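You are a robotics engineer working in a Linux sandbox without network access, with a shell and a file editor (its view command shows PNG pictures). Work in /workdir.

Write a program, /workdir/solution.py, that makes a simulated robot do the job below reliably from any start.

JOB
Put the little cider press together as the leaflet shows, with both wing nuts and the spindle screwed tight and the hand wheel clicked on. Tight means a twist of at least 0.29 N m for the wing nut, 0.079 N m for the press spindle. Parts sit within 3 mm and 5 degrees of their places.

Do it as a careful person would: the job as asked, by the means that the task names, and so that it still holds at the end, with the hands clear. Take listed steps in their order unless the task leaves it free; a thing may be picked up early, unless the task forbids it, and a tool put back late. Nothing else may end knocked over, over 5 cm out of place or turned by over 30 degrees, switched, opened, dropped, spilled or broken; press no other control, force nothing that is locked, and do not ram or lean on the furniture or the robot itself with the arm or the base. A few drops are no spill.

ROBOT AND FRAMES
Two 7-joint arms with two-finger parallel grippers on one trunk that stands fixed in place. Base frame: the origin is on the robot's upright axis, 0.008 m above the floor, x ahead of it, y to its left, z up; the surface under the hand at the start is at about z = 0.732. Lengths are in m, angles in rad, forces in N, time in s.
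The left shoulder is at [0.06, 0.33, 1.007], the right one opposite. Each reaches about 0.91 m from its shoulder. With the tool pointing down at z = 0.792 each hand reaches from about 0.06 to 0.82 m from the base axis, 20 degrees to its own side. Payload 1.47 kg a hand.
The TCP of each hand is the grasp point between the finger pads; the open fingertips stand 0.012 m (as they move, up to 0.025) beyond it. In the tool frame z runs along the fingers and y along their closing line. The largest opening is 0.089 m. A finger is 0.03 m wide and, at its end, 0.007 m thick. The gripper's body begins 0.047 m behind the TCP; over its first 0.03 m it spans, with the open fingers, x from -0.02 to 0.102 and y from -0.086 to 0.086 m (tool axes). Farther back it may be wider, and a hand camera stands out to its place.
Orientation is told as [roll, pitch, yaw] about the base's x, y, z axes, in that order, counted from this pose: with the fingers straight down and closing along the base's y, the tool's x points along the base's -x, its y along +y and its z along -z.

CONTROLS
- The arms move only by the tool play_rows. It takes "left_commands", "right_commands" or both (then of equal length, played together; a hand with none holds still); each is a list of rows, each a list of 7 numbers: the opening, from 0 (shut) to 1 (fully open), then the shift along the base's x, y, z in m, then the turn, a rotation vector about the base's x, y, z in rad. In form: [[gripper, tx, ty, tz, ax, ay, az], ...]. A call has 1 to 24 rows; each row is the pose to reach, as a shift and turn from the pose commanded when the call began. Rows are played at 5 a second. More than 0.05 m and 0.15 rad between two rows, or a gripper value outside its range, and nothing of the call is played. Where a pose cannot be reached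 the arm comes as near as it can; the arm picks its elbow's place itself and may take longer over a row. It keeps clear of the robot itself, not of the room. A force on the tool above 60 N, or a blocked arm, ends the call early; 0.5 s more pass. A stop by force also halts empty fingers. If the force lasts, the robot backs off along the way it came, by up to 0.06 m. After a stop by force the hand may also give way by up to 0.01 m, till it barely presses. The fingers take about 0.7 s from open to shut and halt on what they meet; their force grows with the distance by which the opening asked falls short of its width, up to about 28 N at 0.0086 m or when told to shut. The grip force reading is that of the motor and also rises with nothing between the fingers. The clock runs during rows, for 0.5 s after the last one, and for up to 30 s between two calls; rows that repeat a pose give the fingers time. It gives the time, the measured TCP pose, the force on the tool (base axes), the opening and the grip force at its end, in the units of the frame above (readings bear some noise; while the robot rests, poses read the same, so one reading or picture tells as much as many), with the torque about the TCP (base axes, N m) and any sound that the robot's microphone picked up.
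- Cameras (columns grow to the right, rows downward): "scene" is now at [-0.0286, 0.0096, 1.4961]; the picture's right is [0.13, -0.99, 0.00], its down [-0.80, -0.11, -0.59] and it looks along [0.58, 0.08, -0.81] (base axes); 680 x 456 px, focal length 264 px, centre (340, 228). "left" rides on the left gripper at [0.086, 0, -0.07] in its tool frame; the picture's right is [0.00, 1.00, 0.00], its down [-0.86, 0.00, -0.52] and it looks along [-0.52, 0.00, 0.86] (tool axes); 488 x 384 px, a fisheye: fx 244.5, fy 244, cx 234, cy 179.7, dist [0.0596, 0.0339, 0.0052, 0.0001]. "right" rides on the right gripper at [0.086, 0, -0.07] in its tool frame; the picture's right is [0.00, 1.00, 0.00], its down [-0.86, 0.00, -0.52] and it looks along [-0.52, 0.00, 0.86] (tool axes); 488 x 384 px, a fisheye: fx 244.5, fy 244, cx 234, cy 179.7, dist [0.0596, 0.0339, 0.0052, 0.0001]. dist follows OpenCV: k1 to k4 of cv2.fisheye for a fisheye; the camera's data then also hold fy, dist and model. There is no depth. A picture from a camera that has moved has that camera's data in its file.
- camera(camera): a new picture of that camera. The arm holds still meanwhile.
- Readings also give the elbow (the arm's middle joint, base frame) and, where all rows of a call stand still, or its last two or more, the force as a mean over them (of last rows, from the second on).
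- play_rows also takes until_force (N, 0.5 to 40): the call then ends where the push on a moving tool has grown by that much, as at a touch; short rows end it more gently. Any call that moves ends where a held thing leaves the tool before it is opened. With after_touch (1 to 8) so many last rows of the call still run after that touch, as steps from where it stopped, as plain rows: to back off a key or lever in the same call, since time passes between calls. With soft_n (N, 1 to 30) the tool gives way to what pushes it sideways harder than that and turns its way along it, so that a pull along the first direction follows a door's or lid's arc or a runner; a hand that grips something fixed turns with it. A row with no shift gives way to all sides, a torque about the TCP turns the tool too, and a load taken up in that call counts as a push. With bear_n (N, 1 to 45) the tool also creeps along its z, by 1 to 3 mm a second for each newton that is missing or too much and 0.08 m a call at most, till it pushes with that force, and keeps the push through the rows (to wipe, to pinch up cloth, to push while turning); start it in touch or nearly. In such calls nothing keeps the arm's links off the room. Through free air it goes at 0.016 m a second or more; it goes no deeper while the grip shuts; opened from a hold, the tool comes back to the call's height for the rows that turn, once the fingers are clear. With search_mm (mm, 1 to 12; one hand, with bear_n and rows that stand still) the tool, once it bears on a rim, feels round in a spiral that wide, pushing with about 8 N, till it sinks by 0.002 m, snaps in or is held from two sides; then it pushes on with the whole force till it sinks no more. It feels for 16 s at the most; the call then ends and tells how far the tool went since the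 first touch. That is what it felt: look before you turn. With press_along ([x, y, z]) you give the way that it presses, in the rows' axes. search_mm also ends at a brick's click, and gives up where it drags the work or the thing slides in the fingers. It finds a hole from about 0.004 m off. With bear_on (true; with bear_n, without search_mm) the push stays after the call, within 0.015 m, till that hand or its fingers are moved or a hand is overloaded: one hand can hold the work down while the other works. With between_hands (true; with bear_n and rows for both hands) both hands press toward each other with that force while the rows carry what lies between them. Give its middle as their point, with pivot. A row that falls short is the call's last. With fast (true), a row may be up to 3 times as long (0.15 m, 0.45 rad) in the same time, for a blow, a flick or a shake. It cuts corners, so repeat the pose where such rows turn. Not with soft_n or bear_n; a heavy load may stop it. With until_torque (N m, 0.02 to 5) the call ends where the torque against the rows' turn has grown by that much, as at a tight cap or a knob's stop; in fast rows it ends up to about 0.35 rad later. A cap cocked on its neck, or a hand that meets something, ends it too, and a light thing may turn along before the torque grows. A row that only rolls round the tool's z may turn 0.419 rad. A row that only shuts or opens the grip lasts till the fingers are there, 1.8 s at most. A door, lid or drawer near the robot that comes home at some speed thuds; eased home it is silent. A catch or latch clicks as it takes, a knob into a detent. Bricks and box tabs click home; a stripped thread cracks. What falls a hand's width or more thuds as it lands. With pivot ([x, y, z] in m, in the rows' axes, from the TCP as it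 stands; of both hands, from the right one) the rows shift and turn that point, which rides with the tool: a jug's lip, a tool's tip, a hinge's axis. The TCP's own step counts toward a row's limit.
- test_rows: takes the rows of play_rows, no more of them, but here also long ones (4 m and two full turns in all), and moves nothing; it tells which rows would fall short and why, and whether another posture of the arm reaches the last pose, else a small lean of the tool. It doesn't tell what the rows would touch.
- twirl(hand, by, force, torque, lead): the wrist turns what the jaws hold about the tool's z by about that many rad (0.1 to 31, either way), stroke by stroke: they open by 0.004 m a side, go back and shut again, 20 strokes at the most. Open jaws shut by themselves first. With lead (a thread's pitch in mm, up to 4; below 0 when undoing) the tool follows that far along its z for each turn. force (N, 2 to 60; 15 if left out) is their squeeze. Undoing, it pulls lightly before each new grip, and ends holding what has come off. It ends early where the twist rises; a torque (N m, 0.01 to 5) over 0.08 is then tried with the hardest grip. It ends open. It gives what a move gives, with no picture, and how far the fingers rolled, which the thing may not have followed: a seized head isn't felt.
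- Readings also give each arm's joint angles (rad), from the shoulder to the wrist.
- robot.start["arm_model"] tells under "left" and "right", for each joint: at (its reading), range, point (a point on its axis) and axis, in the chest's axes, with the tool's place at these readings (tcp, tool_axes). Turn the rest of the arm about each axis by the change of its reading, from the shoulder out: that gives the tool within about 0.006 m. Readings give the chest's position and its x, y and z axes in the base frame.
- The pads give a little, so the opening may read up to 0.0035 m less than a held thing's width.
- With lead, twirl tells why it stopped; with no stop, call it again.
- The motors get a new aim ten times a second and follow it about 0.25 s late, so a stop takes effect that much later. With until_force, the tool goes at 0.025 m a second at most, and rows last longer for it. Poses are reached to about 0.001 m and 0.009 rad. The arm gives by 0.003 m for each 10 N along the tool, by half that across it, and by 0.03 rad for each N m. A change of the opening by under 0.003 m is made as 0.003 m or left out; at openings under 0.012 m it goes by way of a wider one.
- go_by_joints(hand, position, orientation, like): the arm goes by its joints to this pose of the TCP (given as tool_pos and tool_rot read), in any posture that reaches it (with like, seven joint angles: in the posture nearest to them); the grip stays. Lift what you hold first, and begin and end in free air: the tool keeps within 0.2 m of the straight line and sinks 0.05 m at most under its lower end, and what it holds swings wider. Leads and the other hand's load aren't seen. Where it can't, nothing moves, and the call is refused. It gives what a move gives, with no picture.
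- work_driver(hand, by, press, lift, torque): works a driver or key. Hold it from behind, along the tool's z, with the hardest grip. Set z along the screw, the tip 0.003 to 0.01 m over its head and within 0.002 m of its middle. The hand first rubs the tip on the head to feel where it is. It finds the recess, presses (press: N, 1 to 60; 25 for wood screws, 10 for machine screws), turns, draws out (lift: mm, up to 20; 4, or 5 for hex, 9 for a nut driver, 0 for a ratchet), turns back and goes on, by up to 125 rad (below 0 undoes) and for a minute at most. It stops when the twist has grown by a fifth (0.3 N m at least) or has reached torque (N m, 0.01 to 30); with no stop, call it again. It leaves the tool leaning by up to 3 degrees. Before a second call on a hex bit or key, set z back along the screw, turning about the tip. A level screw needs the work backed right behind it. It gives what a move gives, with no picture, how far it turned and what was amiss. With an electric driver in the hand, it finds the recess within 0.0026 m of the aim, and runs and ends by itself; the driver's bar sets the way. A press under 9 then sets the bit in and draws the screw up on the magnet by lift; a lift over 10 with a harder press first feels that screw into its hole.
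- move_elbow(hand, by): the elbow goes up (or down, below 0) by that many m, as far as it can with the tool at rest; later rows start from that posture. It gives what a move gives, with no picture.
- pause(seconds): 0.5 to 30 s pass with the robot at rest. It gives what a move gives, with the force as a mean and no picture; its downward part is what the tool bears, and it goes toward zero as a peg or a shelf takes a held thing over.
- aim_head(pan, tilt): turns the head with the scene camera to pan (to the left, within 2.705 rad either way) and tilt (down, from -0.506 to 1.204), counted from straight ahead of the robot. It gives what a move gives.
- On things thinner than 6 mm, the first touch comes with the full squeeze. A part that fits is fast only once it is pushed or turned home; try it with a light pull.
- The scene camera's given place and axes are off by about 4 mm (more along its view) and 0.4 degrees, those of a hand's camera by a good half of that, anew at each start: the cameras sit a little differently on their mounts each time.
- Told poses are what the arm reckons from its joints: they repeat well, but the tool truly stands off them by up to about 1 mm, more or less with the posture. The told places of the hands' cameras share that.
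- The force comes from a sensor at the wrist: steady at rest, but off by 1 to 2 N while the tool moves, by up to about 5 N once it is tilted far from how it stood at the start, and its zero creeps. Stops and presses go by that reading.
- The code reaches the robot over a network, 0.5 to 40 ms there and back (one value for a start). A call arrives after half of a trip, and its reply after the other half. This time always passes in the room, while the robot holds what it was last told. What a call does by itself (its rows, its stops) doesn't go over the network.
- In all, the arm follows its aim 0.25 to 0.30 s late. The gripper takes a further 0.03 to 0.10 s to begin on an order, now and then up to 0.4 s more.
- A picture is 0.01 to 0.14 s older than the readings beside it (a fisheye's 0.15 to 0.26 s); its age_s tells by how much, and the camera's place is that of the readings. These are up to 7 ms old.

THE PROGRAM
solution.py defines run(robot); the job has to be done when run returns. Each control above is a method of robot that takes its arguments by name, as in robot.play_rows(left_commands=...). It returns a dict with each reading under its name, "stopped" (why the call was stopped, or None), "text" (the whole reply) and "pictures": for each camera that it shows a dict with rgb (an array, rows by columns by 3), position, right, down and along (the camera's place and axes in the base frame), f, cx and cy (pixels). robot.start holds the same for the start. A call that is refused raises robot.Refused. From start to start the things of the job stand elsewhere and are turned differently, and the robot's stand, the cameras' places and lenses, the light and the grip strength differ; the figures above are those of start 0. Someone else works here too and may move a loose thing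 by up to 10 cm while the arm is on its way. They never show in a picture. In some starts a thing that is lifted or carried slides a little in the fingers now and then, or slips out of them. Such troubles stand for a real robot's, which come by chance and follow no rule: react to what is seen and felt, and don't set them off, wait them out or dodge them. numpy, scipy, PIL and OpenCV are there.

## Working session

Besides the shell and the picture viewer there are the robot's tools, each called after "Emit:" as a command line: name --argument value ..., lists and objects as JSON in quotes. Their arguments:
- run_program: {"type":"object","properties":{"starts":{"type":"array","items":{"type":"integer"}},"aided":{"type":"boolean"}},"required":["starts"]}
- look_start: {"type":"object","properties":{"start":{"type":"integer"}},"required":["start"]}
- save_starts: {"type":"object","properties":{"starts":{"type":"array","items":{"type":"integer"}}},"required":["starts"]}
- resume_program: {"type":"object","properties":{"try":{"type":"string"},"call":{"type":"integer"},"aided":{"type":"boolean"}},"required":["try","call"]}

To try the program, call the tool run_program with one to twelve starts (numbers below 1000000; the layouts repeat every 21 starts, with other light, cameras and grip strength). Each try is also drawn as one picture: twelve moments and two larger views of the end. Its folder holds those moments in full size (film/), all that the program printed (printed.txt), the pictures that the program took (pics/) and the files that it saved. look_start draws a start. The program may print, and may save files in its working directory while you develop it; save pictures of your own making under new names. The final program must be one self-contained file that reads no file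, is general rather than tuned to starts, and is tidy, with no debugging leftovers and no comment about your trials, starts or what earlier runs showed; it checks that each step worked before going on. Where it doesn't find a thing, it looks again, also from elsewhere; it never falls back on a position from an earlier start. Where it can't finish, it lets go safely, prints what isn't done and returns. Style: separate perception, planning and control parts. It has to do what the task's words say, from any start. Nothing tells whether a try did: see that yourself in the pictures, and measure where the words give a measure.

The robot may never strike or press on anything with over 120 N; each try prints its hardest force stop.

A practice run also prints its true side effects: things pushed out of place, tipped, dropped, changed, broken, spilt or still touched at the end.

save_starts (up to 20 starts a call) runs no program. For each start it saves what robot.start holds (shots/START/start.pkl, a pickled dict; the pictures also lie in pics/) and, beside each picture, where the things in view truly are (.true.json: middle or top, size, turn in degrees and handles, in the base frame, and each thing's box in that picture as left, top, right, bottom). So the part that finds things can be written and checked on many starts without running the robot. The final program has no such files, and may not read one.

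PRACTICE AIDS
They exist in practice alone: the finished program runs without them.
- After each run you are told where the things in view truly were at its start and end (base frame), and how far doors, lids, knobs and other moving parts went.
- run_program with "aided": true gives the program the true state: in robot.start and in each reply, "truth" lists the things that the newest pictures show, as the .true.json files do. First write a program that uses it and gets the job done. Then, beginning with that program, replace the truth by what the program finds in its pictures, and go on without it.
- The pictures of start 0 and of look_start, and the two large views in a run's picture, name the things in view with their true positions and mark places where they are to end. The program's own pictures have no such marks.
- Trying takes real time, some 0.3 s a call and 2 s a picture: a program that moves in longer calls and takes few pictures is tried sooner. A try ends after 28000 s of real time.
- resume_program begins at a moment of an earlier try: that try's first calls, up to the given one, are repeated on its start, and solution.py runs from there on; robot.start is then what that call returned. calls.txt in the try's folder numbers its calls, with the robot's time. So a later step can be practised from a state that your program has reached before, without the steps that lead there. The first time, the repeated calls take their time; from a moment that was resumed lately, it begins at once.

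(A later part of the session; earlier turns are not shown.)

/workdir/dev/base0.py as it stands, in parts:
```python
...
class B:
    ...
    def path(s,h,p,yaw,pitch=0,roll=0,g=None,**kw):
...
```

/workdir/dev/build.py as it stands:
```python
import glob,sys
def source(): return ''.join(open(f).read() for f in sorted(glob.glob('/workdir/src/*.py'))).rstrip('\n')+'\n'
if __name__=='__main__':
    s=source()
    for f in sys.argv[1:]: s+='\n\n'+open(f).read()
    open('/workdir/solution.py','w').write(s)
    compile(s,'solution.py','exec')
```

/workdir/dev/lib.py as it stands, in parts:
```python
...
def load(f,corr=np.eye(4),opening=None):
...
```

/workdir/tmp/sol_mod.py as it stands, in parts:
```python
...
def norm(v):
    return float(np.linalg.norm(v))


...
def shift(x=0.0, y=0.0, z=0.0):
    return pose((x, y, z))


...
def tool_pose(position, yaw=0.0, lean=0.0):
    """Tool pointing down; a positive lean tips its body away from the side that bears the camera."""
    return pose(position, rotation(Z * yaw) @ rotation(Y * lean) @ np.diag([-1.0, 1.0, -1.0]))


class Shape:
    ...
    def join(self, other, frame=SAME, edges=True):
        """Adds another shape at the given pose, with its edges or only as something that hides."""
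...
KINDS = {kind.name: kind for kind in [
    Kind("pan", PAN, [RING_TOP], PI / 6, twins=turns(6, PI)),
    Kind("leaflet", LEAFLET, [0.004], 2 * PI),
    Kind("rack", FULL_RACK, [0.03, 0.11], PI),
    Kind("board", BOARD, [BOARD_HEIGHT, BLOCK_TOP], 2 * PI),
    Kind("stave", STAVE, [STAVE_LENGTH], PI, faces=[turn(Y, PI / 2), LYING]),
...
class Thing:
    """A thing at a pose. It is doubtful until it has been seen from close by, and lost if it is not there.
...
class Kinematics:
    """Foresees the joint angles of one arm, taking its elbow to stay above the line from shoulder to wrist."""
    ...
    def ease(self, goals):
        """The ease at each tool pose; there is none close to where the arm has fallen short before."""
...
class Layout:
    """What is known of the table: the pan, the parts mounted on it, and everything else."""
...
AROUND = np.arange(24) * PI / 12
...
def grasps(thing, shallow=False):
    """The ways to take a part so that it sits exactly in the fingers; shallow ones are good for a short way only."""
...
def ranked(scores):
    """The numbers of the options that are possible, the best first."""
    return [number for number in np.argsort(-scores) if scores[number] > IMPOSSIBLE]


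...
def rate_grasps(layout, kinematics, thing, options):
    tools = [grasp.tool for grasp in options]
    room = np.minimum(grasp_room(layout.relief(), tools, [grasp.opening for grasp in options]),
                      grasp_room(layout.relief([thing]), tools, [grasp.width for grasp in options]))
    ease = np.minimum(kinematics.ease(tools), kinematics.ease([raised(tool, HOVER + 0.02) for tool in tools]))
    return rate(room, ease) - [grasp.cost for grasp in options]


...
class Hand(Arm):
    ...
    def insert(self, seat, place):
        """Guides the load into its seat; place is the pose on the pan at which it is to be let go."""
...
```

Emit:
run_program --starts '[130,131,132,133,134,135,136,137,138,139,140,141]'

```text
start 130: the program ran to its end; ended at 2245 s after 1089 calls; force stops 0; side effects: none; picture: runs/047_start130/film.png
truly, at the start (base frame, m): press pan middle [0.639, 0.069, 0.849], turned -90.0 degrees; oak stave middle [0.63, 0.466, 0.803], turned -70.0 degrees; oak stave middle [0.683, 0.485, 0.803], turned -70.0 degrees; oak stave middle [0.645, 0.426, 0.803], turned -70.0 degrees; oak stave middle [0.697, 0.445, 0.803], turned -70.0 degrees; oak stave middle [0.659, 0.387, 0.803], turned -70.0 degrees; oak stave middle [0.711, 0.406, 0.803], turned -70.0 degrees; oak stave middle [0.673, 0.347, 0.803], turned -70.0 degrees; oak stave middle [0.726, 0.366, 0.803], turned -70.0 degrees; oak stave middle [0.687, 0.308, 0.803], turned -70.0 degrees; oak stave middle [0.74, 0.327, 0.803], turned -70.0 degrees; oak stave middle [0.701, 0.268, 0.803], turned -70.0 degrees; oak stave middle [0.754, 0.287, 0.803], turned -70.0 degrees; drain plate middle [0.403, 0.537, 0.753], turned -102.0 degrees; basket hoop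 middle [0.495, 0.36, 0.753], turned 105.0 degrees; press ram middle [0.622, -0.158, 0.802], turned -93.0 degrees
truly, at the end (base frame, m): press pan middle [0.465, 0.043, 0.849], turned -89.0 degrees; oak stave middle [0.459, 0.106, 0.823], turned -74.0 degrees; oak stave middle [0.523, 0.09, 0.823], turned -134.0 degrees; oak stave middle [0.493, 0.107, 0.823], turned -103.0 degrees; oak stave middle [0.525, -0.002, 0.823], turned -44.0 degrees; oak stave middle [0.462, -0.021, 0.823], turned -104.0 degrees; oak stave middle [0.413, 0.059, 0.823], turned -14.0 degrees; oak stave middle [0.496, -0.02, 0.823], turned -74.0 degrees; oak stave middle [0.54, 0.061, 0.823], turned 16.0 degrees; oak stave middle [0.429, 0.089, 0.823], turned -43.0 degrees; oak stave middle [0.413, 0.024, 0.823], turned -164.0 degrees; oak stave middle [0.431, -0.005, 0.823], turned -134.0 degrees; oak stave middle [0.541, 0.028, 0.823], turned -14.0 degrees; drain plate middle [0.477, 0.044, 0.783], turned -150.0 degrees; basket hoop middle [0.477, 0.043, 0.865], turned 91.0 degrees; press ram middle [0.478, 0.042, 0.838], turned -75.0 degrees
Trouble: the plate is not where it was.
Trouble: the ram has slipped out of the fingers.
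Trouble: the ram has slipped out of the fingers.
Trouble: the nut has slipped out of the fingers.
The cider press is put together.

start 131: the program ran to its end; ended at 1794 s after 863 calls; force stops 0; side effects: none; picture: runs/047_start131/film.png
truly, at the start (base frame, m): press pan middle [0.653, 0.019, 0.84], turned -82.0 degrees; oak stave middle [0.629, 0.418, 0.794], turned -67.0 degrees; oak stave middle [0.681, 0.44, 0.794], turned -67.0 degrees; oak stave middle [0.646, 0.379, 0.794], turned -67.0 degrees; oak stave middle [0.697, 0.401, 0.794], turned -67.0 degrees; oak stave middle [0.662, 0.34, 0.794], turned -67.0 degrees; oak stave middle [0.714, 0.362, 0.794], turned -67.0 degrees; oak stave middle [0.678, 0.302, 0.794], turned -67.0 degrees; oak stave middle [0.73, 0.323, 0.794], turned -67.0 degrees; oak stave middle [0.695, 0.263, 0.794], turned -67.0 degrees; oak stave middle [0.746, 0.285, 0.794], turned -67.0 degrees; oak stave middle [0.711, 0.224, 0.794], turned -67.0 degrees; oak stave middle [0.762, 0.246, 0.794], turned -67.0 degrees; drain plate middle [0.361, 0.418, 0.744], turned 26.0 degrees; basket hoop middle [0.393, 0.194, 0.744], turned 97.0 degrees; press ram middle [0.717, -0.175, 0.793], turned -80.0 degrees
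truly, at the end (base frame, m): press pan middle [0.538, 0.038, 0.84], turned -83.0 degrees; oak stave middle [0.525, 0.1, 0.814], turned -67.0 degrees; oak stave middle [0.498, 0.08, 0.814], turned -38.0 degrees; oak stave middle [0.559, 0.105, 0.814], turned -98.0 degrees; oak stave middle [0.51, -0.012, 0.814], turned -128.0 degrees; oak stave middle [0.54, -0.026, 0.814], turned -97.0 degrees; oak stave middle [0.602, 0.0, 0.814], turned -38.0 degrees; oak stave middle [0.575, -0.021, 0.814], turned -68.0 degrees; oak stave middle [0.611, 0.064, 0.814], turned 22.0 degrees; oak stave middle [0.59, 0.091, 0.814], turned -128.0 degrees; oak stave middle [0.488, 0.014, 0.814], turned -158.0 degrees; oak stave middle [0.484, 0.048, 0.814], turned -8.0 degrees; oak stave middle [0.615, 0.03, 0.814], turned -8.0 degrees; basket hoop middle [0.549, 0.04, 0.856], turned 90.0 degrees; press ram middle [0.55, 0.04, 0.829], turned -73.0 degrees; press crossbar middle [0.55, 0.04, 0.923], turned 98.0 degrees
The cider press is put together.

start 132: the program ran to its end; ended at 1878 s after 895 calls; force stops 0; side effects: none; picture: runs/047_start132/film.png
truly, at the start (base frame, m): press pan middle [0.577, 0.092, 0.841], turned -93.0 degrees; oak stave middle [0.732, 0.463, 0.795], turned -97.0 degrees; oak stave middle [0.787, 0.456, 0.795], turned -97.0 degrees; oak stave middle [0.727, 0.422, 0.795], turned -97.0 degrees; oak stave middle [0.782, 0.415, 0.795], turned -97.0 degrees; oak stave middle [0.721, 0.38, 0.795], turned -97.0 degrees; oak stave middle [0.777, 0.373, 0.795], turned -97.0 degrees; oak stave middle [0.716, 0.338, 0.795], turned -97.0 degrees; oak stave middle [0.771, 0.331, 0.795], turned -97.0 degrees; oak stave middle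 [0.711, 0.297, 0.795], turned -97.0 degrees; oak stave middle [0.766, 0.29, 0.795], turned -97.0 degrees; oak stave middle [0.705, 0.255, 0.795], turned -97.0 degrees; oak stave middle [0.761, 0.248, 0.795], turned -97.0 degrees; drain plate middle [0.625, 0.574, 0.745], turned -79.0 degrees; basket hoop middle [0.497, 0.341, 0.745], turned -111.0 degrees; press ram middle [0.596, -0.128, 0.794], turned -87.0 degrees
truly, at the end (base frame, m): press pan middle [0.485, 0.033, 0.841], turned -93.0 degrees; oak stave middle [0.545, 0.076, 0.815], turned -138.0 degrees; oak stave middle [0.559, 0.013, 0.815], turned -18.0 degrees; oak stave middle [0.452, 0.081, 0.815], turned -48.0 degrees; oak stave middle [0.431, 0.019, 0.815], turned -168.0 degrees; oak stave middle [0.51, -0.032, 0.815], turned 103.0 degrees; oak stave middle [0.56, 0.047, 0.815], turned -168.0 degrees; oak stave middle [0.476, -0.03, 0.815], turned -108.0 degrees; oak stave middle [0.433, 0.053, 0.815], turned -19.0 degrees; oak stave middle [0.516, 0.095, 0.815], turned -108.0 degrees; oak stave middle [0.541, -0.016, 0.815], turned -48.0 degrees; oak stave middle [0.482, 0.097, 0.815], turned -78.0 degrees; oak stave middle [0.448, -0.012, 0.815], turned -137.0 degrees; drain plate middle [0.496, 0.032, 0.775], turned -82.0 degrees; basket hoop middle [0.495, 0.032, 0.857], turned -98.0 degrees; press ram middle [0.496, 0.032, 0.83], turned -90.0 degrees
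The cider press is put together.

start 133: the program ran to its end; ended at 2114 s after 1020 calls; force stops 0; side effects: none; picture: runs/047_start133/film.png
truly, at the start (base frame, m): press pan middle [0.601, 0.14, 0.848], turned -87.0 degrees; oak stave middle [0.68, 0.531, 0.802], turned -96.0 degrees; oak stave middle [0.735, 0.525, 0.802], turned -96.0 degrees; oak stave middle [0.675, 0.489, 0.802], turned -96.0 degrees; oak stave middle [0.731, 0.483, 0.802], turned -96.0 degrees; oak stave middle [0.67, 0.448, 0.802], turned -96.0 degrees; oak stave middle [0.726, 0.442, 0.802], turned -96.0 degrees; oak stave middle [0.666, 0.406, 0.802], turned -96.0 degrees; oak stave middle [0.721, 0.4, 0.802], turned -96.0 degrees; oak stave middle [0.661, 0.364, 0.802], turned -96.0 degrees; oak stave middle [0.717, 0.358, 0.802], turned -96.0 degrees; oak stave middle [0.656, 0.323, 0.802], turned -96.0 degrees; oak stave middle [0.712, 0.316, 0.802], turned -96.0 degrees; drain plate middle [0.522, 0.624, 0.752], turned -9.0 degrees; basket hoop middle [0.497, 0.401, 0.752], turned -55.0 degrees; press ram middle [0.634, -0.059, 0.801], turned -92.0 degrees
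truly, at the end (base frame, m): press pan middle [0.434, 0.079, 0.848], turned -89.0 degrees; oak stave middle [0.491, 0.126, 0.822], turned -134.0 degrees; oak stave middle [0.51, 0.063, 0.822], turned -14.0 degrees; oak stave middle [0.398, 0.125, 0.822], turned 136.0 degrees; oak stave middle [0.381, 0.061, 0.822], turned -164.0 degrees; oak stave middle [0.463, 0.016, 0.822], turned -75.0 degrees; oak stave middle [0.509, 0.098, 0.822], turned 16.0 degrees; oak stave middle [0.429, 0.016, 0.822], turned -104.0 degrees; oak stave middle [0.381, 0.096, 0.822], turned -14.0 degrees; oak stave middle [0.462, 0.143, 0.822], turned -104.0 degrees; oak stave middle [0.492, 0.034, 0.822], turned -44.0 degrees; oak stave middle [0.427, 0.143, 0.822], turned -74.0 degrees; oak stave middle [0.399, 0.032, 0.822], turned -135.0 degrees; basket hoop middle [0.446, 0.079, 0.864], turned -69.0 degrees; press ram middle [0.446, 0.079, 0.837], turned -91.0 degrees; press crossbar middle [0.446, 0.079, 0.931], turned -90.0 degrees
Trouble: the nut is not where it was.
The cider press is put together.

start 134: the program ran to its end; ended at 1887 s after 911 calls; force stops 0; side effects: none; picture: runs/047_start134/film.png
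truly, at the start (base frame, m): press pan middle [0.509, -0.037, 0.851], turned 86.0 degrees; oak stave middle [0.706, 0.342, 0.805], turned -97.0 degrees; oak stave middle [0.761, 0.336, 0.805], turned -97.0 degrees; oak stave middle [0.701, 0.301, 0.805], turned -97.0 degrees; oak stave middle [0.756, 0.294, 0.805], turned -97.0 degrees; oak stave middle [0.696, 0.259, 0.805], turned -97.0 degrees; oak stave middle [0.752, 0.252, 0.805], turned -97.0 degrees; oak stave middle [0.691, 0.217, 0.805], turned -97.0 degrees; oak stave middle [0.747, 0.211, 0.805], turned -97.0 degrees; oak stave middle [0.686, 0.175, 0.805], turned -97.0 degrees; oak stave middle [0.742, 0.169, 0.805], turned -97.0 degrees; oak stave middle [0.682, 0.134, 0.805], turned -97.0 degrees; oak stave middle [0.737, 0.127, 0.805], turned -97.0 degrees; drain plate middle [0.435, 0.396, 0.755], turned -81.0 degrees; basket hoop middle [0.526, 0.204, 0.755], turned -92.0 degrees; press ram middle [0.609, -0.243, 0.804], turned -93.0 degrees
truly, at the end (base frame, m): press pan middle [0.509, -0.037, 0.851], turned 86.0 degrees; oak stave middle [0.454, 0.013, 0.825], turned 131.0 degrees; oak stave middle [0.433, -0.05, 0.825], turned -169.0 degrees; oak stave middle [0.477, -0.099, 0.825], turned -109.0 degrees; oak stave middle [0.435, -0.016, 0.825], turned -19.0 degrees; oak stave middle [0.485, 0.028, 0.825], turned -79.0 degrees; oak stave middle [0.448, -0.08, 0.825], turned -139.0 degrees; oak stave middle [0.519, 0.026, 0.825], turned -109.0 degrees; oak stave middle [0.541, -0.087, 0.825], turned -49.0 degrees; oak stave middle [0.511, -0.101, 0.825], turned 101.0 degrees; oak stave middle [0.563, -0.024, 0.825], turned 11.0 degrees; oak stave middle [0.547, 0.007, 0.825], turned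 -139.0 degrees; oak stave middle [0.56, -0.058, 0.825], turned -19.0 degrees; drain plate middle [0.498, -0.037, 0.785], turned -86.0 degrees; basket hoop middle [0.498, -0.037, 0.867], turned -81.0 degrees; press ram middle [0.498, -0.036, 0.84], turned -97.0 degrees
The cider press is put together.

start 135: the program ran to its end; ended at 1848 s after 888 calls; force stops 0; side effects: none; picture: runs/047_start135/film.png
truly, at the start (base frame, m): press pan middle [0.607, 0.048, 0.838], turned -85.0 degrees; oak stave middle [0.674, 0.478, 0.792], turned -91.0 degrees; oak stave middle [0.73, 0.478, 0.792], turned -91.0 degrees; oak stave middle [0.673, 0.436, 0.792], turned -91.0 degrees; oak stave middle [0.729, 0.436, 0.792], turned -91.0 degrees; oak stave middle [0.673, 0.394, 0.792], turned -91.0 degrees; oak stave middle [0.729, 0.394, 0.792], turned -91.0 degrees; oak stave middle [0.672, 0.352, 0.792], turned -91.0 degrees; oak stave middle [0.728, 0.352, 0.792], turned -91.0 degrees; oak stave middle [0.671, 0.31, 0.792], turned -91.0 degrees; oak stave middle [0.727, 0.31, 0.792], turned -91.0 degrees; oak stave middle [0.671, 0.268, 0.792], turned -91.0 degrees; oak stave middle [0.727, 0.268, 0.792], turned -91.0 degrees; drain plate middle [0.362, 0.476, 0.742], turned -66.0 degrees; basket hoop middle [0.469, 0.292, 0.742], turned -179.0 degrees; press ram middle [0.644, -0.147, 0.791], turned -83.0 degrees
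truly, at the end (base frame, m): press pan middle [0.493, 0.009, 0.838], turned -87.0 degrees; oak stave middle [0.549, 0.058, 0.812], turned -132.0 degrees; oak stave middle [0.569, -0.005, 0.812], turned -12.0 degrees; oak stave middle [0.456, 0.054, 0.812], turned 138.0 degrees; oak stave middle [0.442, -0.011, 0.812], turned -162.0 degrees; oak stave middle [0.525, -0.054, 0.812], turned -72.0 degrees; oak stave middle [0.567, 0.029, 0.812], turned 18.0 degrees; oak stave middle [0.519, 0.074, 0.812], turned -102.0 degrees; oak stave middle [0.554, -0.035, 0.812], turned -42.0 degrees; oak stave middle [0.484, 0.073, 0.812], turned -72.0 degrees; oak stave middle [0.46, -0.039, 0.812], turned -132.0 degrees; oak stave middle [0.49, -0.055, 0.812], turned -102.0 degrees; oak stave middle [0.44, 0.023, 0.812], turned -12.0 degrees; drain plate middle [0.504, 0.01, 0.772], turned -108.0 degrees; basket hoop middle [0.504, 0.009, 0.854], turned 173.0 degrees; press ram middle [0.504, 0.01, 0.827], turned -80.0 degrees
The cider press is put together.

start 136: the program ran to its end; ended at 1904 s after 929 calls; force stops 0; side effects: none; picture: runs/047_start136/film.png
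truly, at the start (base frame, m): press pan middle [0.585, 0.089, 0.842], turned -93.0 degrees; oak stave middle [0.673, 0.478, 0.796], turned -93.0 degrees; oak stave middle [0.729, 0.475, 0.796], turned -93.0 degrees; oak stave middle [0.671, 0.436, 0.796], turned -93.0 degrees; oak stave middle [0.727, 0.433, 0.796], turned -93.0 degrees; oak stave middle [0.669, 0.394, 0.796], turned -93.0 degrees; oak stave middle [0.725, 0.391, 0.796], turned -93.0 degrees; oak stave middle [0.667, 0.352, 0.796], turned -93.0 degrees; oak stave middle [0.723, 0.349, 0.796], turned -93.0 degrees; oak stave middle [0.665, 0.31, 0.796], turned -93.0 degrees; oak stave middle [0.721, 0.307, 0.796], turned -93.0 degrees; oak stave middle [0.663, 0.268, 0.796], turned -93.0 degrees; oak stave middle [0.719, 0.265, 0.796], turned -93.0 degrees; drain plate middle [0.544, 0.519, 0.746], turned 159.0 degrees; basket hoop middle [0.532, 0.324, 0.746], turned -90.0 degrees; press ram middle [0.378, -0.192, 0.795], turned 63.0 degrees
truly, at the end (base frame, m): press pan middle [0.496, 0.017, 0.842], turned -90.0 degrees; oak stave middle [0.554, 0.063, 0.816], turned -136.0 degrees; oak stave middle [0.571, -0.001, 0.816], turned -16.0 degrees; oak stave middle [0.461, 0.064, 0.816], turned 134.0 degrees; oak stave middle [0.443, 0.0, 0.816], turned -165.0 degrees; oak stave middle [0.524, -0.047, 0.816], turned -75.0 degrees; oak stave middle [0.571, 0.033, 0.816], turned -165.0 degrees; oak stave middle [0.49, -0.047, 0.816], turned -105.0 degrees; oak stave middle [0.443, 0.034, 0.816], turned -15.0 degrees; oak stave middle [0.49, 0.08, 0.816], turned -75.0 degrees; oak stave middle [0.461, -0.03, 0.816], turned -135.0 degrees; oak stave middle [0.525, 0.08, 0.816], turned -106.0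 degrees; oak stave middle [0.554, -0.03, 0.816], turned -45.0 degrees; drain plate middle [0.508, 0.017, 0.776], turned 159.0 degrees; basket hoop middle [0.507, 0.017, 0.858], turned -149.0 degrees; press ram middle [0.507, 0.017, 0.831], turned 62.0 degrees
Trouble: the hoop has slipped out of the fingers.
The cider press is put together.

start 137: the program ran to its end; ended at 1724 s after 838 calls; force stops 0; side effects: none; picture: runs/047_start137/film.png
truly, at the start (base frame, m): press pan middle [0.672, 0.052, 0.856], turned -91.0 degrees; oak stave middle [0.64, 0.467, 0.81], turned -74.0 degrees; oak stave middle [0.694, 0.482, 0.81], turned -74.0 degrees; oak stave middle [0.651, 0.426, 0.81], turned -74.0 degrees; oak stave middle [0.705, 0.442, 0.81], turned -74.0 degrees; oak stave middle [0.663, 0.386, 0.81], turned -74.0 degrees; oak stave middle [0.717, 0.401, 0.81], turned -74.0 degrees; oak stave middle [0.675, 0.346, 0.81], turned -74.0 degrees; oak stave middle [0.728, 0.361, 0.81], turned -74.0 degrees; oak stave middle [0.686, 0.305, 0.81], turned -74.0 degrees; oak stave middle [0.74, 0.321, 0.81], turned -74.0 degrees; oak stave middle [0.698, 0.265, 0.81], turned -74.0 degrees; oak stave middle [0.751, 0.28, 0.81], turned -74.0 degrees; drain plate middle [0.478, 0.49, 0.76], turned -110.0 degrees; basket hoop middle [0.492, 0.288, 0.76], turned -8.0 degrees; press ram middle [0.677, -0.172, 0.809], turned -84.0 degrees
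truly, at the end (base frame, m): press pan middle [0.451, 0.044, 0.856], turned -89.0 degrees; oak stave middle [0.444, 0.108, 0.83], turned -74.0 degrees; oak stave middle [0.417, -0.003, 0.83], turned -134.0 degrees; oak stave middle [0.478, 0.108, 0.83], turned -104.0 degrees; oak stave middle [0.51, -0.001, 0.83], turned -44.0 degrees; oak stave middle [0.447, -0.02, 0.83], turned -103.0 degrees; oak stave middle [0.398, 0.061, 0.83], turned -13.0 degrees; oak stave middle [0.481, -0.019, 0.83], turned -74.0 degrees; oak stave middle [0.526, 0.063, 0.83], turned -164.0 degrees; oak stave middle [0.415, 0.091, 0.83], turned -43.0 degrees; oak stave middle [0.399, 0.026, 0.83], turned -164.0 degrees; oak stave middle [0.508, 0.092, 0.83], turned -134.0 degrees; oak stave middle [0.527, 0.029, 0.83], turned 166.0 degrees; drain plate middle [0.462, 0.045, 0.79], turned -109.0 degrees; basket hoop middle [0.462, 0.044, 0.872], turned -21.0 degrees; press ram middle [0.462, 0.045, 0.845], turned -83.0 degrees
The cider press is put together.

start 138: the program ran to its end; ended at 8224 s after 4030 calls; force stops 0; side effects: none; picture: runs/047_start138/film.png
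truly, at the start (base frame, m): press pan middle [0.683, 0.095, 0.842], turned -83.0 degrees; oak stave middle [0.688, 0.487, 0.796], turned -81.0 degrees; oak stave middle [0.743, 0.495, 0.796], turned -81.0 degrees; oak stave middle [0.695, 0.445, 0.796], turned -81.0 degrees; oak stave middle [0.75, 0.454, 0.796], turned -81.0 degrees; oak stave middle [0.701, 0.404, 0.796], turned -81.0 degrees; oak stave middle [0.757, 0.413, 0.796], turned -81.0 degrees; oak stave middle [0.708, 0.362, 0.796], turned -81.0 degrees; oak stave middle [0.763, 0.371, 0.796], turned -81.0 degrees; oak stave middle [0.715, 0.321, 0.796], turned -81.0 degrees; oak stave middle [0.77, 0.33, 0.796], turned -81.0 degrees; oak stave middle [0.721, 0.279, 0.796], turned -81.0 degrees; oak stave middle [0.777, 0.288, 0.796], turned -81.0 degrees; drain plate middle [0.475, 0.541, 0.746], turned -10.0 degrees; basket hoop middle [0.557, 0.365, 0.747], turned -78.0 degrees; press ram middle [0.715, -0.108, 0.795], turned -76.0 degrees
truly, at the end (base frame, m): press pan middle [0.44, 0.071, 0.842], turned -98.0 degrees; oak stave middle [0.426, 0.009, 0.816], turned -114.0 degrees; oak stave middle [0.39, 0.095, 0.817], turned -23.0 degrees; oak stave middle [0.443, 0.135, 0.816], turned -83.0 degrees; oak stave middle [0.399, 0.03, 0.816], turned -143.0 degrees; oak stave middle [0.477, 0.13, 0.816], turned -113.0 degrees; oak stave middle [0.49, 0.019, 0.817], turned -53.0 degrees; oak stave middle [0.46, 0.005, 0.816], turned 97.0 degrees; oak stave middle [0.517, 0.079, 0.816], turned 7.0 degrees; oak stave middle [0.412, 0.123, 0.816], turned -53.0 degrees; oak stave middle [0.386, 0.061, 0.816], turned -173.0 degrees; oak stave middle [0.504, 0.109, 0.816], turned -143.0 degrees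; oak stave middle [0.511, 0.044, 0.817], turned -23.0 degrees; basket hoop middle [0.451, 0.069, 0.859], turned -100.0 degrees; press ram middle [0.452, 0.069, 0.831], turned -84.0 degrees; press crossbar middle [0.451, 0.069, 0.925], turned -98.0 degrees
Trouble: the wheel has slipped out of the fingers.
Trouble: the left hand met something on its way.
Trouble: the wheel is not where it was.
Trouble: the wheel cannot be taken.
Trouble: the wheel is not where it was.
Trouble: the wheel is not to be found.
Trouble: the wheel is not to be found.
Trouble: the right hand met something on its way.
Trouble: the wheel is not where it was.
Trouble: the right hand met something on its way.
Not done: mounting the wheel; clicking the wheel on.

start 139: the program ran to its end; ended at 2070 s after 1031 calls; force stops 0; side effects: none; picture: runs/047_start139/film.png
truly, at the start (base frame, m): press pan middle [0.615, 0.051, 0.852], turned 107.0 degrees; oak stave middle [0.647, 0.485, 0.806], turned -73.0 degrees; oak stave middle [0.701, 0.501, 0.806], turned -73.0 degrees; oak stave middle [0.659, 0.445, 0.806], turned -73.0 degrees; oak stave middle [0.712, 0.461, 0.806], turned -73.0 degrees; oak stave middle [0.671, 0.405, 0.806], turned -73.0 degrees; oak stave middle [0.724, 0.421, 0.806], turned -73.0 degrees; oak stave middle [0.683, 0.365, 0.806], turned -73.0 degrees; oak stave middle [0.736, 0.381, 0.806], turned -73.0 degrees; oak stave middle [0.695, 0.324, 0.806], turned -73.0 degrees; oak stave middle [0.748, 0.34, 0.806], turned -73.0 degrees; oak stave middle [0.707, 0.284, 0.806], turned -73.0 degrees; oak stave middle [0.76, 0.3, 0.806], turned -73.0 degrees; drain plate middle [0.392, 0.418, 0.756], turned -145.0 degrees; basket hoop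 middle [0.556, 0.278, 0.757], turned -79.0 degrees; press ram middle [0.717, -0.149, 0.805], turned -76.0 degrees
truly, at the end (base frame, m): press pan middle [0.498, 0.035, 0.852], turned 109.0 degrees; oak stave middle [0.45, 0.086, 0.826], turned -56.0 degrees; oak stave middle [0.458, -0.028, 0.826], turned -116.0 degrees; oak stave middle [0.482, 0.097, 0.826], turned -86.0 degrees; oak stave middle [0.546, 0.003, 0.826], turned -26.0 degrees; oak stave middle [0.492, -0.034, 0.826], turned -87.0 degrees; oak stave middle [0.421, 0.027, 0.826], turned 4.0 degrees; oak stave middle [0.524, -0.023, 0.826], turned -56.0 degrees; oak stave middle [0.541, 0.068, 0.826], turned -146.0 degrees; oak stave middle [0.428, 0.06, 0.826], turned 153.0 degrees; oak stave middle [0.432, -0.005, 0.826], turned -146.0 degrees; oak stave middle [0.516, 0.091, 0.826], turned -116.0 degrees; oak stave middle [0.553, 0.036, 0.826], turned 3.0 degrees; basket hoop middle [0.487, 0.032, 0.869], turned -75.0 degrees; press ram middle [0.487, 0.031, 0.841], turned -87.0 degrees; press crossbar middle [0.487, 0.032, 0.935], turned 109.0 degrees
Trouble: the right hand met something on its way.
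The cider press is put together.

start 140: the program ran to its end; ended at 1907 s after 927 calls; force stops 0; side effects: none; picture: runs/047_start140/film.png
truly, at the start (base frame, m): press pan middle [0.64, 0.038, 0.839], turned -83.0 degrees; oak stave middle [0.634, 0.447, 0.793], turned -68.0 degrees; oak stave middle [0.685, 0.468, 0.793], turned -68.0 degrees; oak stave middle [0.649, 0.408, 0.793], turned -68.0 degrees; oak stave middle [0.701, 0.429, 0.793], turned -68.0 degrees; oak stave middle [0.665, 0.369, 0.793], turned -68.0 degrees; oak stave middle [0.717, 0.39, 0.793], turned -68.0 degrees; oak stave middle [0.681, 0.33, 0.793], turned -68.0 degrees; oak stave middle [0.733, 0.351, 0.793], turned -68.0 degrees; oak stave middle [0.696, 0.291, 0.793], turned -68.0 degrees; oak stave middle [0.748, 0.312, 0.793], turned -68.0 degrees; oak stave middle [0.712, 0.252, 0.793], turned -68.0 degrees; oak stave middle [0.764, 0.273, 0.793], turned -68.0 degrees; drain plate middle [0.361, 0.414, 0.743], turned 94.0 degrees; basket hoop middle [0.493, 0.27, 0.744], turned 105.0 degrees; press ram middle [0.781, -0.159, 0.792], turned -4.0 degrees
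truly, at the end (base frame, m): press pan middle [0.493, 0.014, 0.839], turned -84.0 degrees; oak stave middle [0.481, 0.077, 0.813], turned -70.0 degrees; oak stave middle [0.546, 0.066, 0.813], turned -129.0 degrees; oak stave middle [0.516, 0.08, 0.813], turned -99.0 degrees; oak stave middle [0.463, -0.036, 0.813], turned -129.0 degrees; oak stave middle [0.494, -0.05, 0.813], turned -99.0 degrees; oak stave middle [0.44, 0.026, 0.813], turned -9.0 degrees; oak stave middle [0.528, -0.046, 0.813], turned 111.0 degrees; oak stave middle [0.566, 0.039, 0.813], turned 21.0 degrees; oak stave middle [0.453, 0.057, 0.813], turned -39.0 degrees; oak stave middle [0.443, -0.009, 0.813], turned -159.0 degrees; oak stave middle [0.556, -0.026, 0.813], turned -39.0 degrees; oak stave middle [0.569, 0.004, 0.813], turned -10.0 degrees; drain plate middle [0.505, 0.016, 0.773], turned 100.0 degrees; basket hoop middle [0.504, 0.016, 0.856], turned 96.0 degrees; press ram middle [0.505, 0.015, 0.828], turned 4.0 degrees
Trouble: the ram is not where it was.
The cider press is put together.

start 141: the program ran to its end; ended at 2696 s after 1338 calls; force stops 0; side effects: none; picture: runs/047_start141/film.png
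truly, at the start (base frame, m): press pan middle [0.593, -0.01, 0.845], turned -92.0 degrees; oak stave middle [0.689, 0.394, 0.799], turned -88.0 degrees; oak stave middle [0.745, 0.396, 0.799], turned -88.0 degrees; oak stave middle [0.691, 0.352, 0.799], turned -88.0 degrees; oak stave middle [0.747, 0.354, 0.799], turned -88.0 degrees; oak stave middle [0.693, 0.31, 0.799], turned -88.0 degrees; oak stave middle [0.749, 0.312, 0.799], turned -88.0 degrees; oak stave middle [0.694, 0.268, 0.799], turned -88.0 degrees; oak stave middle [0.75, 0.27, 0.799], turned -88.0 degrees; oak stave middle [0.696, 0.226, 0.799], turned -88.0 degrees; oak stave middle [0.752, 0.228, 0.799], turned -88.0 degrees; oak stave middle [0.697, 0.184, 0.799], turned -88.0 degrees; oak stave middle [0.753, 0.186, 0.799], turned -88.0 degrees; drain plate middle [0.471, 0.425, 0.749], turned 73.0 degrees; basket hoop middle [0.546, 0.224, 0.749], turned -92.0 degrees; press ram middle [0.659, -0.215, 0.798], turned -96.0 degrees
truly, at the end (base frame, m): press pan middle [0.492, -0.017, 0.845], turned -92.0 degrees; oak stave middle [0.484, -0.081, 0.819], turned -107.0 degrees; oak stave middle [0.44, 0.001, 0.819], turned -17.0 degrees; oak stave middle [0.488, 0.046, 0.819], turned -77.0 degrees; oak stave middle [0.455, -0.063, 0.819], turned -137.0 degrees; oak stave middle [0.522, 0.046, 0.819], turned -107.0 degrees; oak stave middle [0.548, -0.066, 0.819], turned -46.0 degrees; oak stave middle [0.518, -0.082, 0.819], turned -77.0 degrees; oak stave middle [0.567, -0.003, 0.819], turned -167.0 degrees; oak stave middle [0.458, 0.03, 0.819], turned -47.0 degrees; oak stave middle [0.439, -0.033, 0.819], turned -167.0 degrees; oak stave middle [0.551, 0.028, 0.819], turned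 -137.0 degrees; oak stave middle [0.566, -0.037, 0.819], turned -17.0 degrees; basket hoop middle [0.504, -0.018, 0.861], turned -79.0 degrees; press ram middle [0.503, -0.017, 0.834], turned -98.0 degrees; press crossbar middle [0.504, -0.017, 0.928], turned 88.0 degrees
Trouble: the plate has slipped out of the fingers.
Trouble: the beam has slipped out of the fingers.
Trouble: the spindle does not sit in its place.
Trouble: the spindle does not sit in its place.
Trouble: the spindle does not sit in its place.
Trouble: the spindle does not sit in its place.
Trouble: the spindle does not sit in its place.
The cider press is put together.
```

```bash
cd /workdir && cp solution.py tmp/solution_047.py && cp -r src tmp/src_047; ls runs/047_start138 runs/047_start138/pics | head -20; ls runs/047_start138/pics | wc -l; head -3 runs/047_start138/calls.txt | cut -c1-300; grep -n "left the tool\|blocked" runs/047_start138/calls.txt | cut -c1-250 | head
```

```text
runs/047_start138:
calls.txt
film
film.png
pics
printed.txt
solution.py

runs/047_start138/pics:
000_left.json
000_left.png
000_right.json
000_right.png
000_scene.json
000_scene.png
007_right.json
007_right.png
010_right.json
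010_right.png
012_right.json
1816
1 5.4 s play_rows
2 10.8 s play_rows
3 13.0 s play_rows
```

View /workdir/runs/047_start138/film.png

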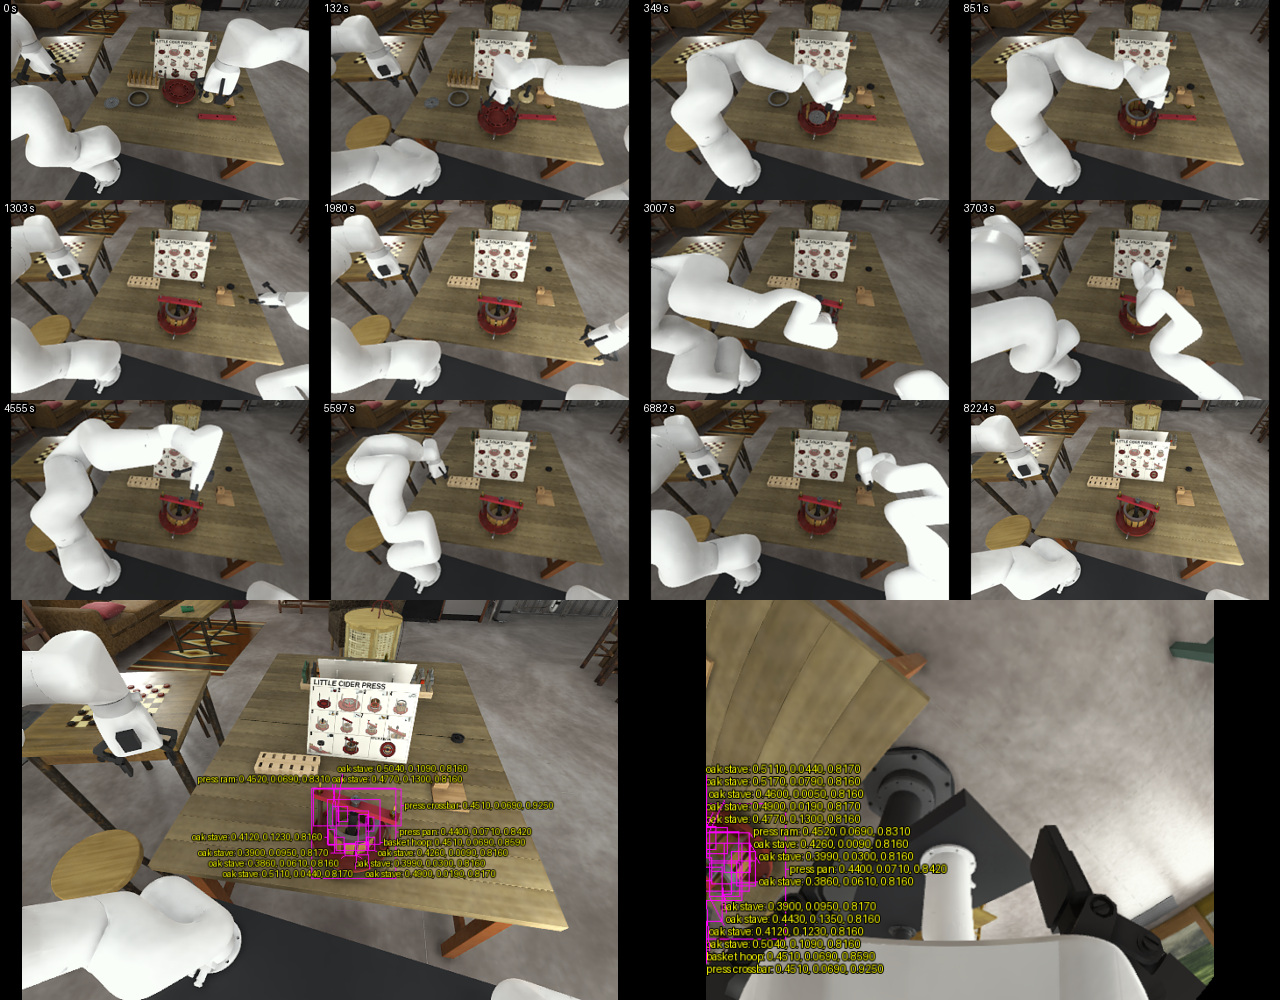

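```bash
cd /workdir && python3 - <<'EOF'
import json,numpy as np,sys
sys.path.insert(0,'dev')
from lib import *
d=json.load(open('runs/047_start138/pics/000_scene.json'))
r=np.array(d['right'])*(496-d['cx'])/d['f']+np.array(d['down'])*(157-d['cy'])/d['f']+np.array(d['along'])
p=np.array(d['position']); print(p+r*(0.745-p[2])/r[2])
s=pickle.load(open('shots/0/start.pkl','rb')); K=Kinematics(s,'right'); L=Layout(); L.table=.736; L.pan=shift(.45,.07,.736)
for x in np.arange(.86,1.1,.02):
    t=Thing(KINDS['wheel'],shift(x,-.42,.736)); L.things=[t]
    print(round(x,2), len(ranked(rate_grasps(L,K,t,grasps(t)))), [ (l,int((K.ease([tool_pose((x,-.42,.75),y,l) for y in AROUND])>0).sum())) for l in (.7,.9,1.1,1.3)])
EOF
```

```text
[ 1.13 -0.28  0.74]
0.86 19 [(0.7, 4), (0.9, 5), (1.1, 5), (1.3, 3)]
0.88 13 [(0.7, 4), (0.9, 4), (1.1, 4), (1.3, 2)]
0.9 8 [(0.7, 2), (0.9, 2), (1.1, 2), (1.3, 1)]
0.92 0 [(0.7, 0), (0.9, 0), (1.1, 0), (1.3, 0)]
0.94 0 [(0.7, 0), (0.9, 0), (1.1, 0), (1.3, 0)]
0.96 0 [(0.7, 0), (0.9, 0), (1.1, 0), (1.3, 0)]
0.98 0 [(0.7, 0), (0.9, 0), (1.1, 0), (1.3, 0)]
1.0 0 [(0.7, 0), (0.9, 0), (1.1, 0), (1.3, 0)]
1.02 0 [(0.7, 0), (0.9, 0), (1.1, 0), (1.3, 0)]
1.04 0 [(0.7, 0), (0.9, 0), (1.1, 0), (1.3, 0)]
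1.06 0 [(0.7, 0), (0.9, 0), (1.1, 0), (1.3, 0)]
1.08 0 [(0.7, 0), (0.9, 0), (1.1, 0), (1.3, 0)]
1.1 0 [(0.7, 0), (0.9, 0), (1.1, 0), (1.3, 0)]
```

```bash
cd /workdir && cut -d' ' -f4- runs/047_start139/calls.txt | sort | uniq -c | sort -rn | head; python3 - <<'EOF'
import json,glob,numpy as np
for run in ('139','138'):
    fs=sorted(glob.glob(f'runs/047_start{run}/pics/*.json'),key=lambda f:int(f.split('/')[-1].split('_')[0]))
    P=[(f.split('/')[-1][:-5],np.array(json.load(open(f))['position'])) for f in fs]
    first=P[3][1]
    for i,(n,p) in enumerate(P):
        if i>5 and np.linalg.norm(p-first)<.004: print(run,'survey at',n,'before:',[(m,(q*1000).round().astype(int).tolist()) for m,q in P[i-3:i]])
EOF
```

```text
    846 play_rows
    139 camera
     46 go_by_joints
139 survey at 815_right before: [('801_right', [457, 133, 1125]), ('803_right', [417, 194, 1110]), ('807_right', [852, -136, 952])]
138 survey at 1266_right before: [('1242_left', [727, 190, 1027]), ('1249_left', [765, 33, 959]), ('1253_left', [778, 118, 949])]
138 survey at 2113_right before: [('2094_left', [828, 517, 950]), ('2098_left', [806, 449, 940]), ('2106_left', [797, 534, 939])]
138 survey at 3401_right before: [('3384_right', [752, -405, 935]), ('3388_right', [620, -348, 933]), ('3392_right', [780, -48, 956])]
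```

```bash
cd /workdir && grep -l "met something on its way" runs/0[34]*/printed.txt; grep -B2 "met something on its way" runs/03[5-9]*/printed.txt runs/04[0-6]*/printed.txt | cut -c1-260 | head -30; cat tmp/t31.py | head -30
```

```text
runs/047_start138/printed.txt
runs/047_start139/printed.txt
import glob,re,collections
rows=[]; tot=collections.Counter(); sl=collections.Counter()
for r in sorted(glob.glob('/workdir/runs/0[23]*')):
    if int(r.split('/')[-1][:3])<26: continue
    try: L=open(r+'/printed.txt').read().split('\n')
    except: continue
    step=''
    for i,l in enumerate(L):
        if l.startswith('=='): step=l
        m=re.search(r'#(\d+) shut ([\d.]+) .*tilt (\d+)',l)
        if m and 'mounting' in step:
            name=step.split('mounting the ')[1].split()[0]
            out='ok'
            for k in L[i+1:]:
                if k.startswith('==') or ' shut ' in k: break
                if 'DROP' in k: out='drop'; break
                if 'slipped' in k: out='SLIP'; break
                if 'did not get' in k: out='miss'; break
                if 'set down' in k: out='down'; break
            tot[name]+=1; sl[name]+=out=='SLIP'
            if name=='nut': rows.append((float(m[2]),int(m[3]),out,r.split('/')[-1].replace('start',''),m[1]))
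            elif out=='SLIP': print(name,r.split('/')[-1],m[1])
print(tot,sl)
rows.sort()
print(' '.join('%.1f/%d%s'%(w,t,'' if o=='ok' else ':'+o+('@%s#%s'%(r,n) if o=='SLIP' else '')) for w,t,o,r,n in rows))
```

```bash
cd /workdir && sed -n 803,816p runs/047_start139/calls.txt | tr '\n' ';'; echo; for r in 1252,1266 2105,2113 3391,3401; do sed -n ${r}p runs/047_start138/calls.txt | tr '\n' ';'; echo; done; python3 - <<'EOF'
import cv2,numpy as np,glob,json
ims=[cv2.imread(f'/workdir/runs/{n}.png') for n in ('047_start139/pics/807_right','047_start138/pics/1253_left','047_start138/pics/2106_left','047_start138/pics/3392_right')]
cv2.imwrite('/workdir/tmp/a.png',np.vstack([np.hstack(ims[:2]),np.hstack(ims[2:])]))
fs=sorted(glob.glob(f'runs/047_start139/pics/8[0-9][0-9]_*.json'))
for f in fs: d=json.load(open(f)); print(f.split('/')[-1],np.round(d['position'],3),np.round(d['along'],2),np.round(d['right'],2))
EOF
```

```text
803 1654.9 s play_rows;804 1657.5 s play_rows;805 1659.3 s play_rows;806 1659.3 s camera;807 1662.9 s play_rows;808 1664.7 s play_rows;809 1665.7 s play_rows;810 1665.7 s camera;811 1672.3 s play_rows;812 1675.1 s play_rows;813 1679.1 s play_rows;814 1680.1 s play_rows;815 1680.1 s camera;816 1681.1 s play_rows;
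1252 2512.4 s play_rows;1253 2514.0 s go_by_joints;1254 2515.3 s go_by_joints;1255 2521.5 s play_rows;1256 2523.2 s play_rows;1257 2524.3 s play_rows;1258 2526.8 s go_by_joints;1259 2530.7 s play_rows;1260 2531.5 s play_rows;1261 2532.4 s play_rows;1262 2532.4 s camera;1263 2533.4 s play_rows;1264 2534.8 s go_by_joints;1265 2535.8 s go_by_joints;1266 2539.4 s play_rows;
2105 4285.0 s play_rows;2106 4286.7 s play_rows;2107 4286.7 s camera;2108 4293.8 s play_rows;2109 4295.2 s go_by_joints;2110 4298.8 s play_rows;2111 4298.8 s camera;2112 4299.8 s play_rows;2113 4301.2 s go_by_joints;
3391 6916.8 s go_by_joints;3392 6918.2 s go_by_joints;3393 6919.3 s go_by_joints;3394 6922.8 s play_rows;3395 6922.8 s camera;3396 6927.6 s play_rows;3397 6927.6 s camera;3398 6935.3 s play_rows;3399 6938.6 s play_rows;3400 6938.6 s camera;3401 6942.2 s play_rows;
801_right.json [0.457 0.133 1.125] [-0.1  -0.1  -0.99] [ 0.71 -0.71  0.  ]
803_right.json [0.417 0.194 1.11 ] [ 0.26 -0.45 -0.86] [0.87 0.5  0.  ]
807_right.json [ 0.852 -0.136  0.952] [-0.13 -0.07 -0.99] [ 0.5  -0.87 -0.  ]
815_right.json [ 0.488 -0.361  1.124] [-0.01 -0.   -1.  ] [ 0. -1.  0.]
817_right.json [ 0.718 -0.331  1.125] [-0.  0. -1.] [-0.01 -1.   -0.  ]
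821_right.json [ 0.676 -0.089  1.124] [-0. -0. -1.] [ 0.29 -0.96  0.  ]
823_right.json [ 0.457 -0.07   1.124] [-0.01 -0.   -1.  ] [ 0.29 -0.96  0.  ]
827_left.json [0.488 0.501 1.126] [-0.01  0.   -1.  ] [ 0.01 -1.   -0.  ]
829_left.json [0.698 0.36  1.125] [-0.  0. -1.] [-0. -1. -0.]
831_left.json [0.487 0.252 1.125] [-0.  0. -1.] [-0. -1. -0.]
838_right.json [ 0.818 -0.122  0.948] [ 0.05 -0.02 -1.  ] [-0.5  -0.87 -0.  ]
842_right.json [ 0.852 -0.136  0.952] [-0.12 -0.08 -0.99] [ 0.5  -0.87  0.  ]
849_right.json [ 0.855 -0.14   0.925] [ 0.17 -0.11 -0.98] [-0.55 -0.83 -0.  ]
859_right.json [ 0.487 -0.303  0.906] [ 0.1  -0.19 -0.98] [-0.87 -0.5   0.01]
866_right.json [ 0.482 -0.304  0.95 ] [-0.07  0.12 -0.99] [-0.87 -0.5   0.  ]
871_right.json [ 0.425 -0.355  0.934] [ 0.37  0.37 -0.86] [-0.71  0.71  0.  ]
876_right.json [ 0.48  -0.186  0.859] [ 0.03 -0.74 -0.67] [1.   0.04 0.  ]
882_right.json [ 0.506 -0.024  1.102] [-0.21  0.64 -0.74] [ 0.95  0.31 -0.  ]
```

View /workdir/tmp/a.png

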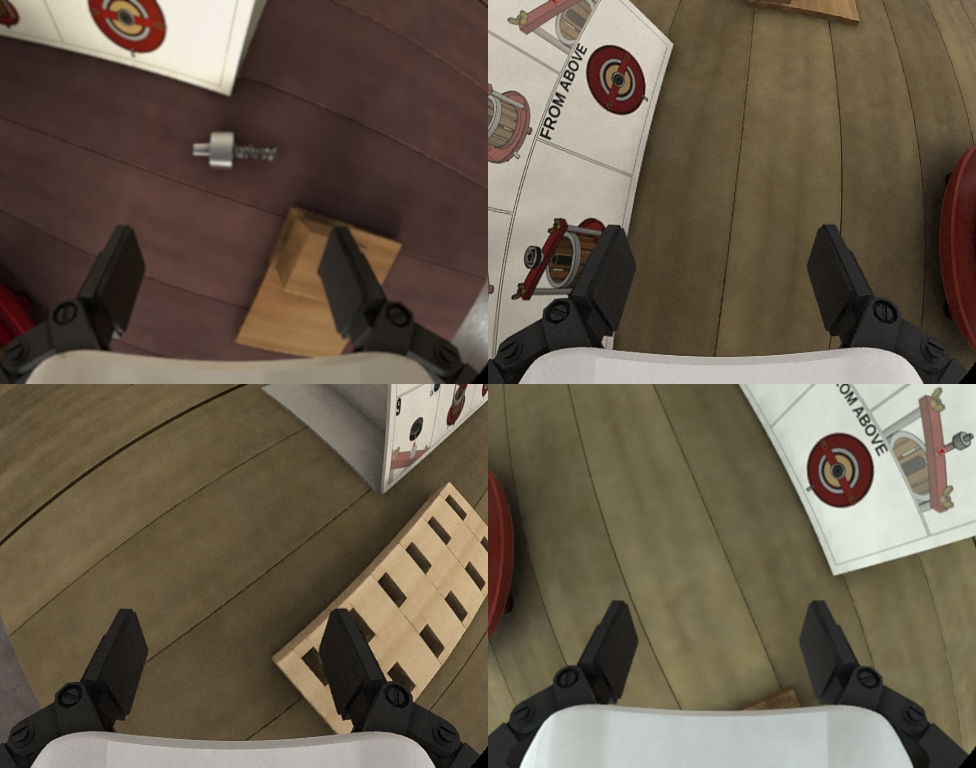

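```bash
cd /workdir && python3 - <<'EOF'
import glob
for run,pics in (('139',[807]),('138',[1253,2106,3392])):
    L=[l.split() for l in open(f'runs/047_start{run}/calls.txt')]
    cams=[int(l[0]) for l in L if l[3]=='camera']
    ps=sorted(int(f.split('/')[-1].split('_')[0]) for f in glob.glob(f'runs/047_start{run}/pics/*.png'))[3:]
    print(len(cams),len(ps))
    for p in pics:
        i=ps.index(p); print(p,[' '.join(l) for l in L[cams[i]-1:cams[i+1]]])
EOF
```

```text
139 139
807 ['748 1547.2 s camera', '749 1550.8 s play_rows', '750 1554.3 s play_rows', '751 1555.6 s play_rows', '752 1556.7 s play_rows', '753 1558.2 s go_by_joints', '754 1559.3 s go_by_joints', '755 1563.3 s play_rows', '756 1563.4 s camera']
905 905
1253 ['1186 2380.1 s camera', '1187 2381.3 s play_rows', '1188 2382.9 s go_by_joints', '1189 2384.5 s go_by_joints', '1190 2389.7 s play_rows', '1191 2391.1 s play_rows', '1192 2392.0 s play_rows', '1193 2393.7 s go_by_joints', '1194 2395.1 s go_by_joints', '1195 2400.4 s play_rows', '1196 2401.4 s play_rows', '1197 2403.0 s go_by_joints', '1198 2405.9 s play_rows', '1199 2405.9 s camera']
2106 ['2028 4113.8 s camera', '2029 4123.9 s play_rows', '2030 4124.9 s play_rows', '2031 4126.7 s go_by_joints', '2032 4128.1 s go_by_joints', '2033 4132.5 s play_rows', '2034 4135.5 s play_rows', '2035 4135.5 s camera']
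3392 ['3305 6741.1 s camera', '3306 6742.2 s play_rows', '3307 6743.5 s go_by_joints', '3308 6748.2 s play_rows', '3309 6749.5 s play_rows', '3310 6750.5 s play_rows', '3311 6752.3 s go_by_joints', '3312 6753.7 s go_by_joints', '3313 6757.9 s play_rows', '3314 6757.9 s camera']
```

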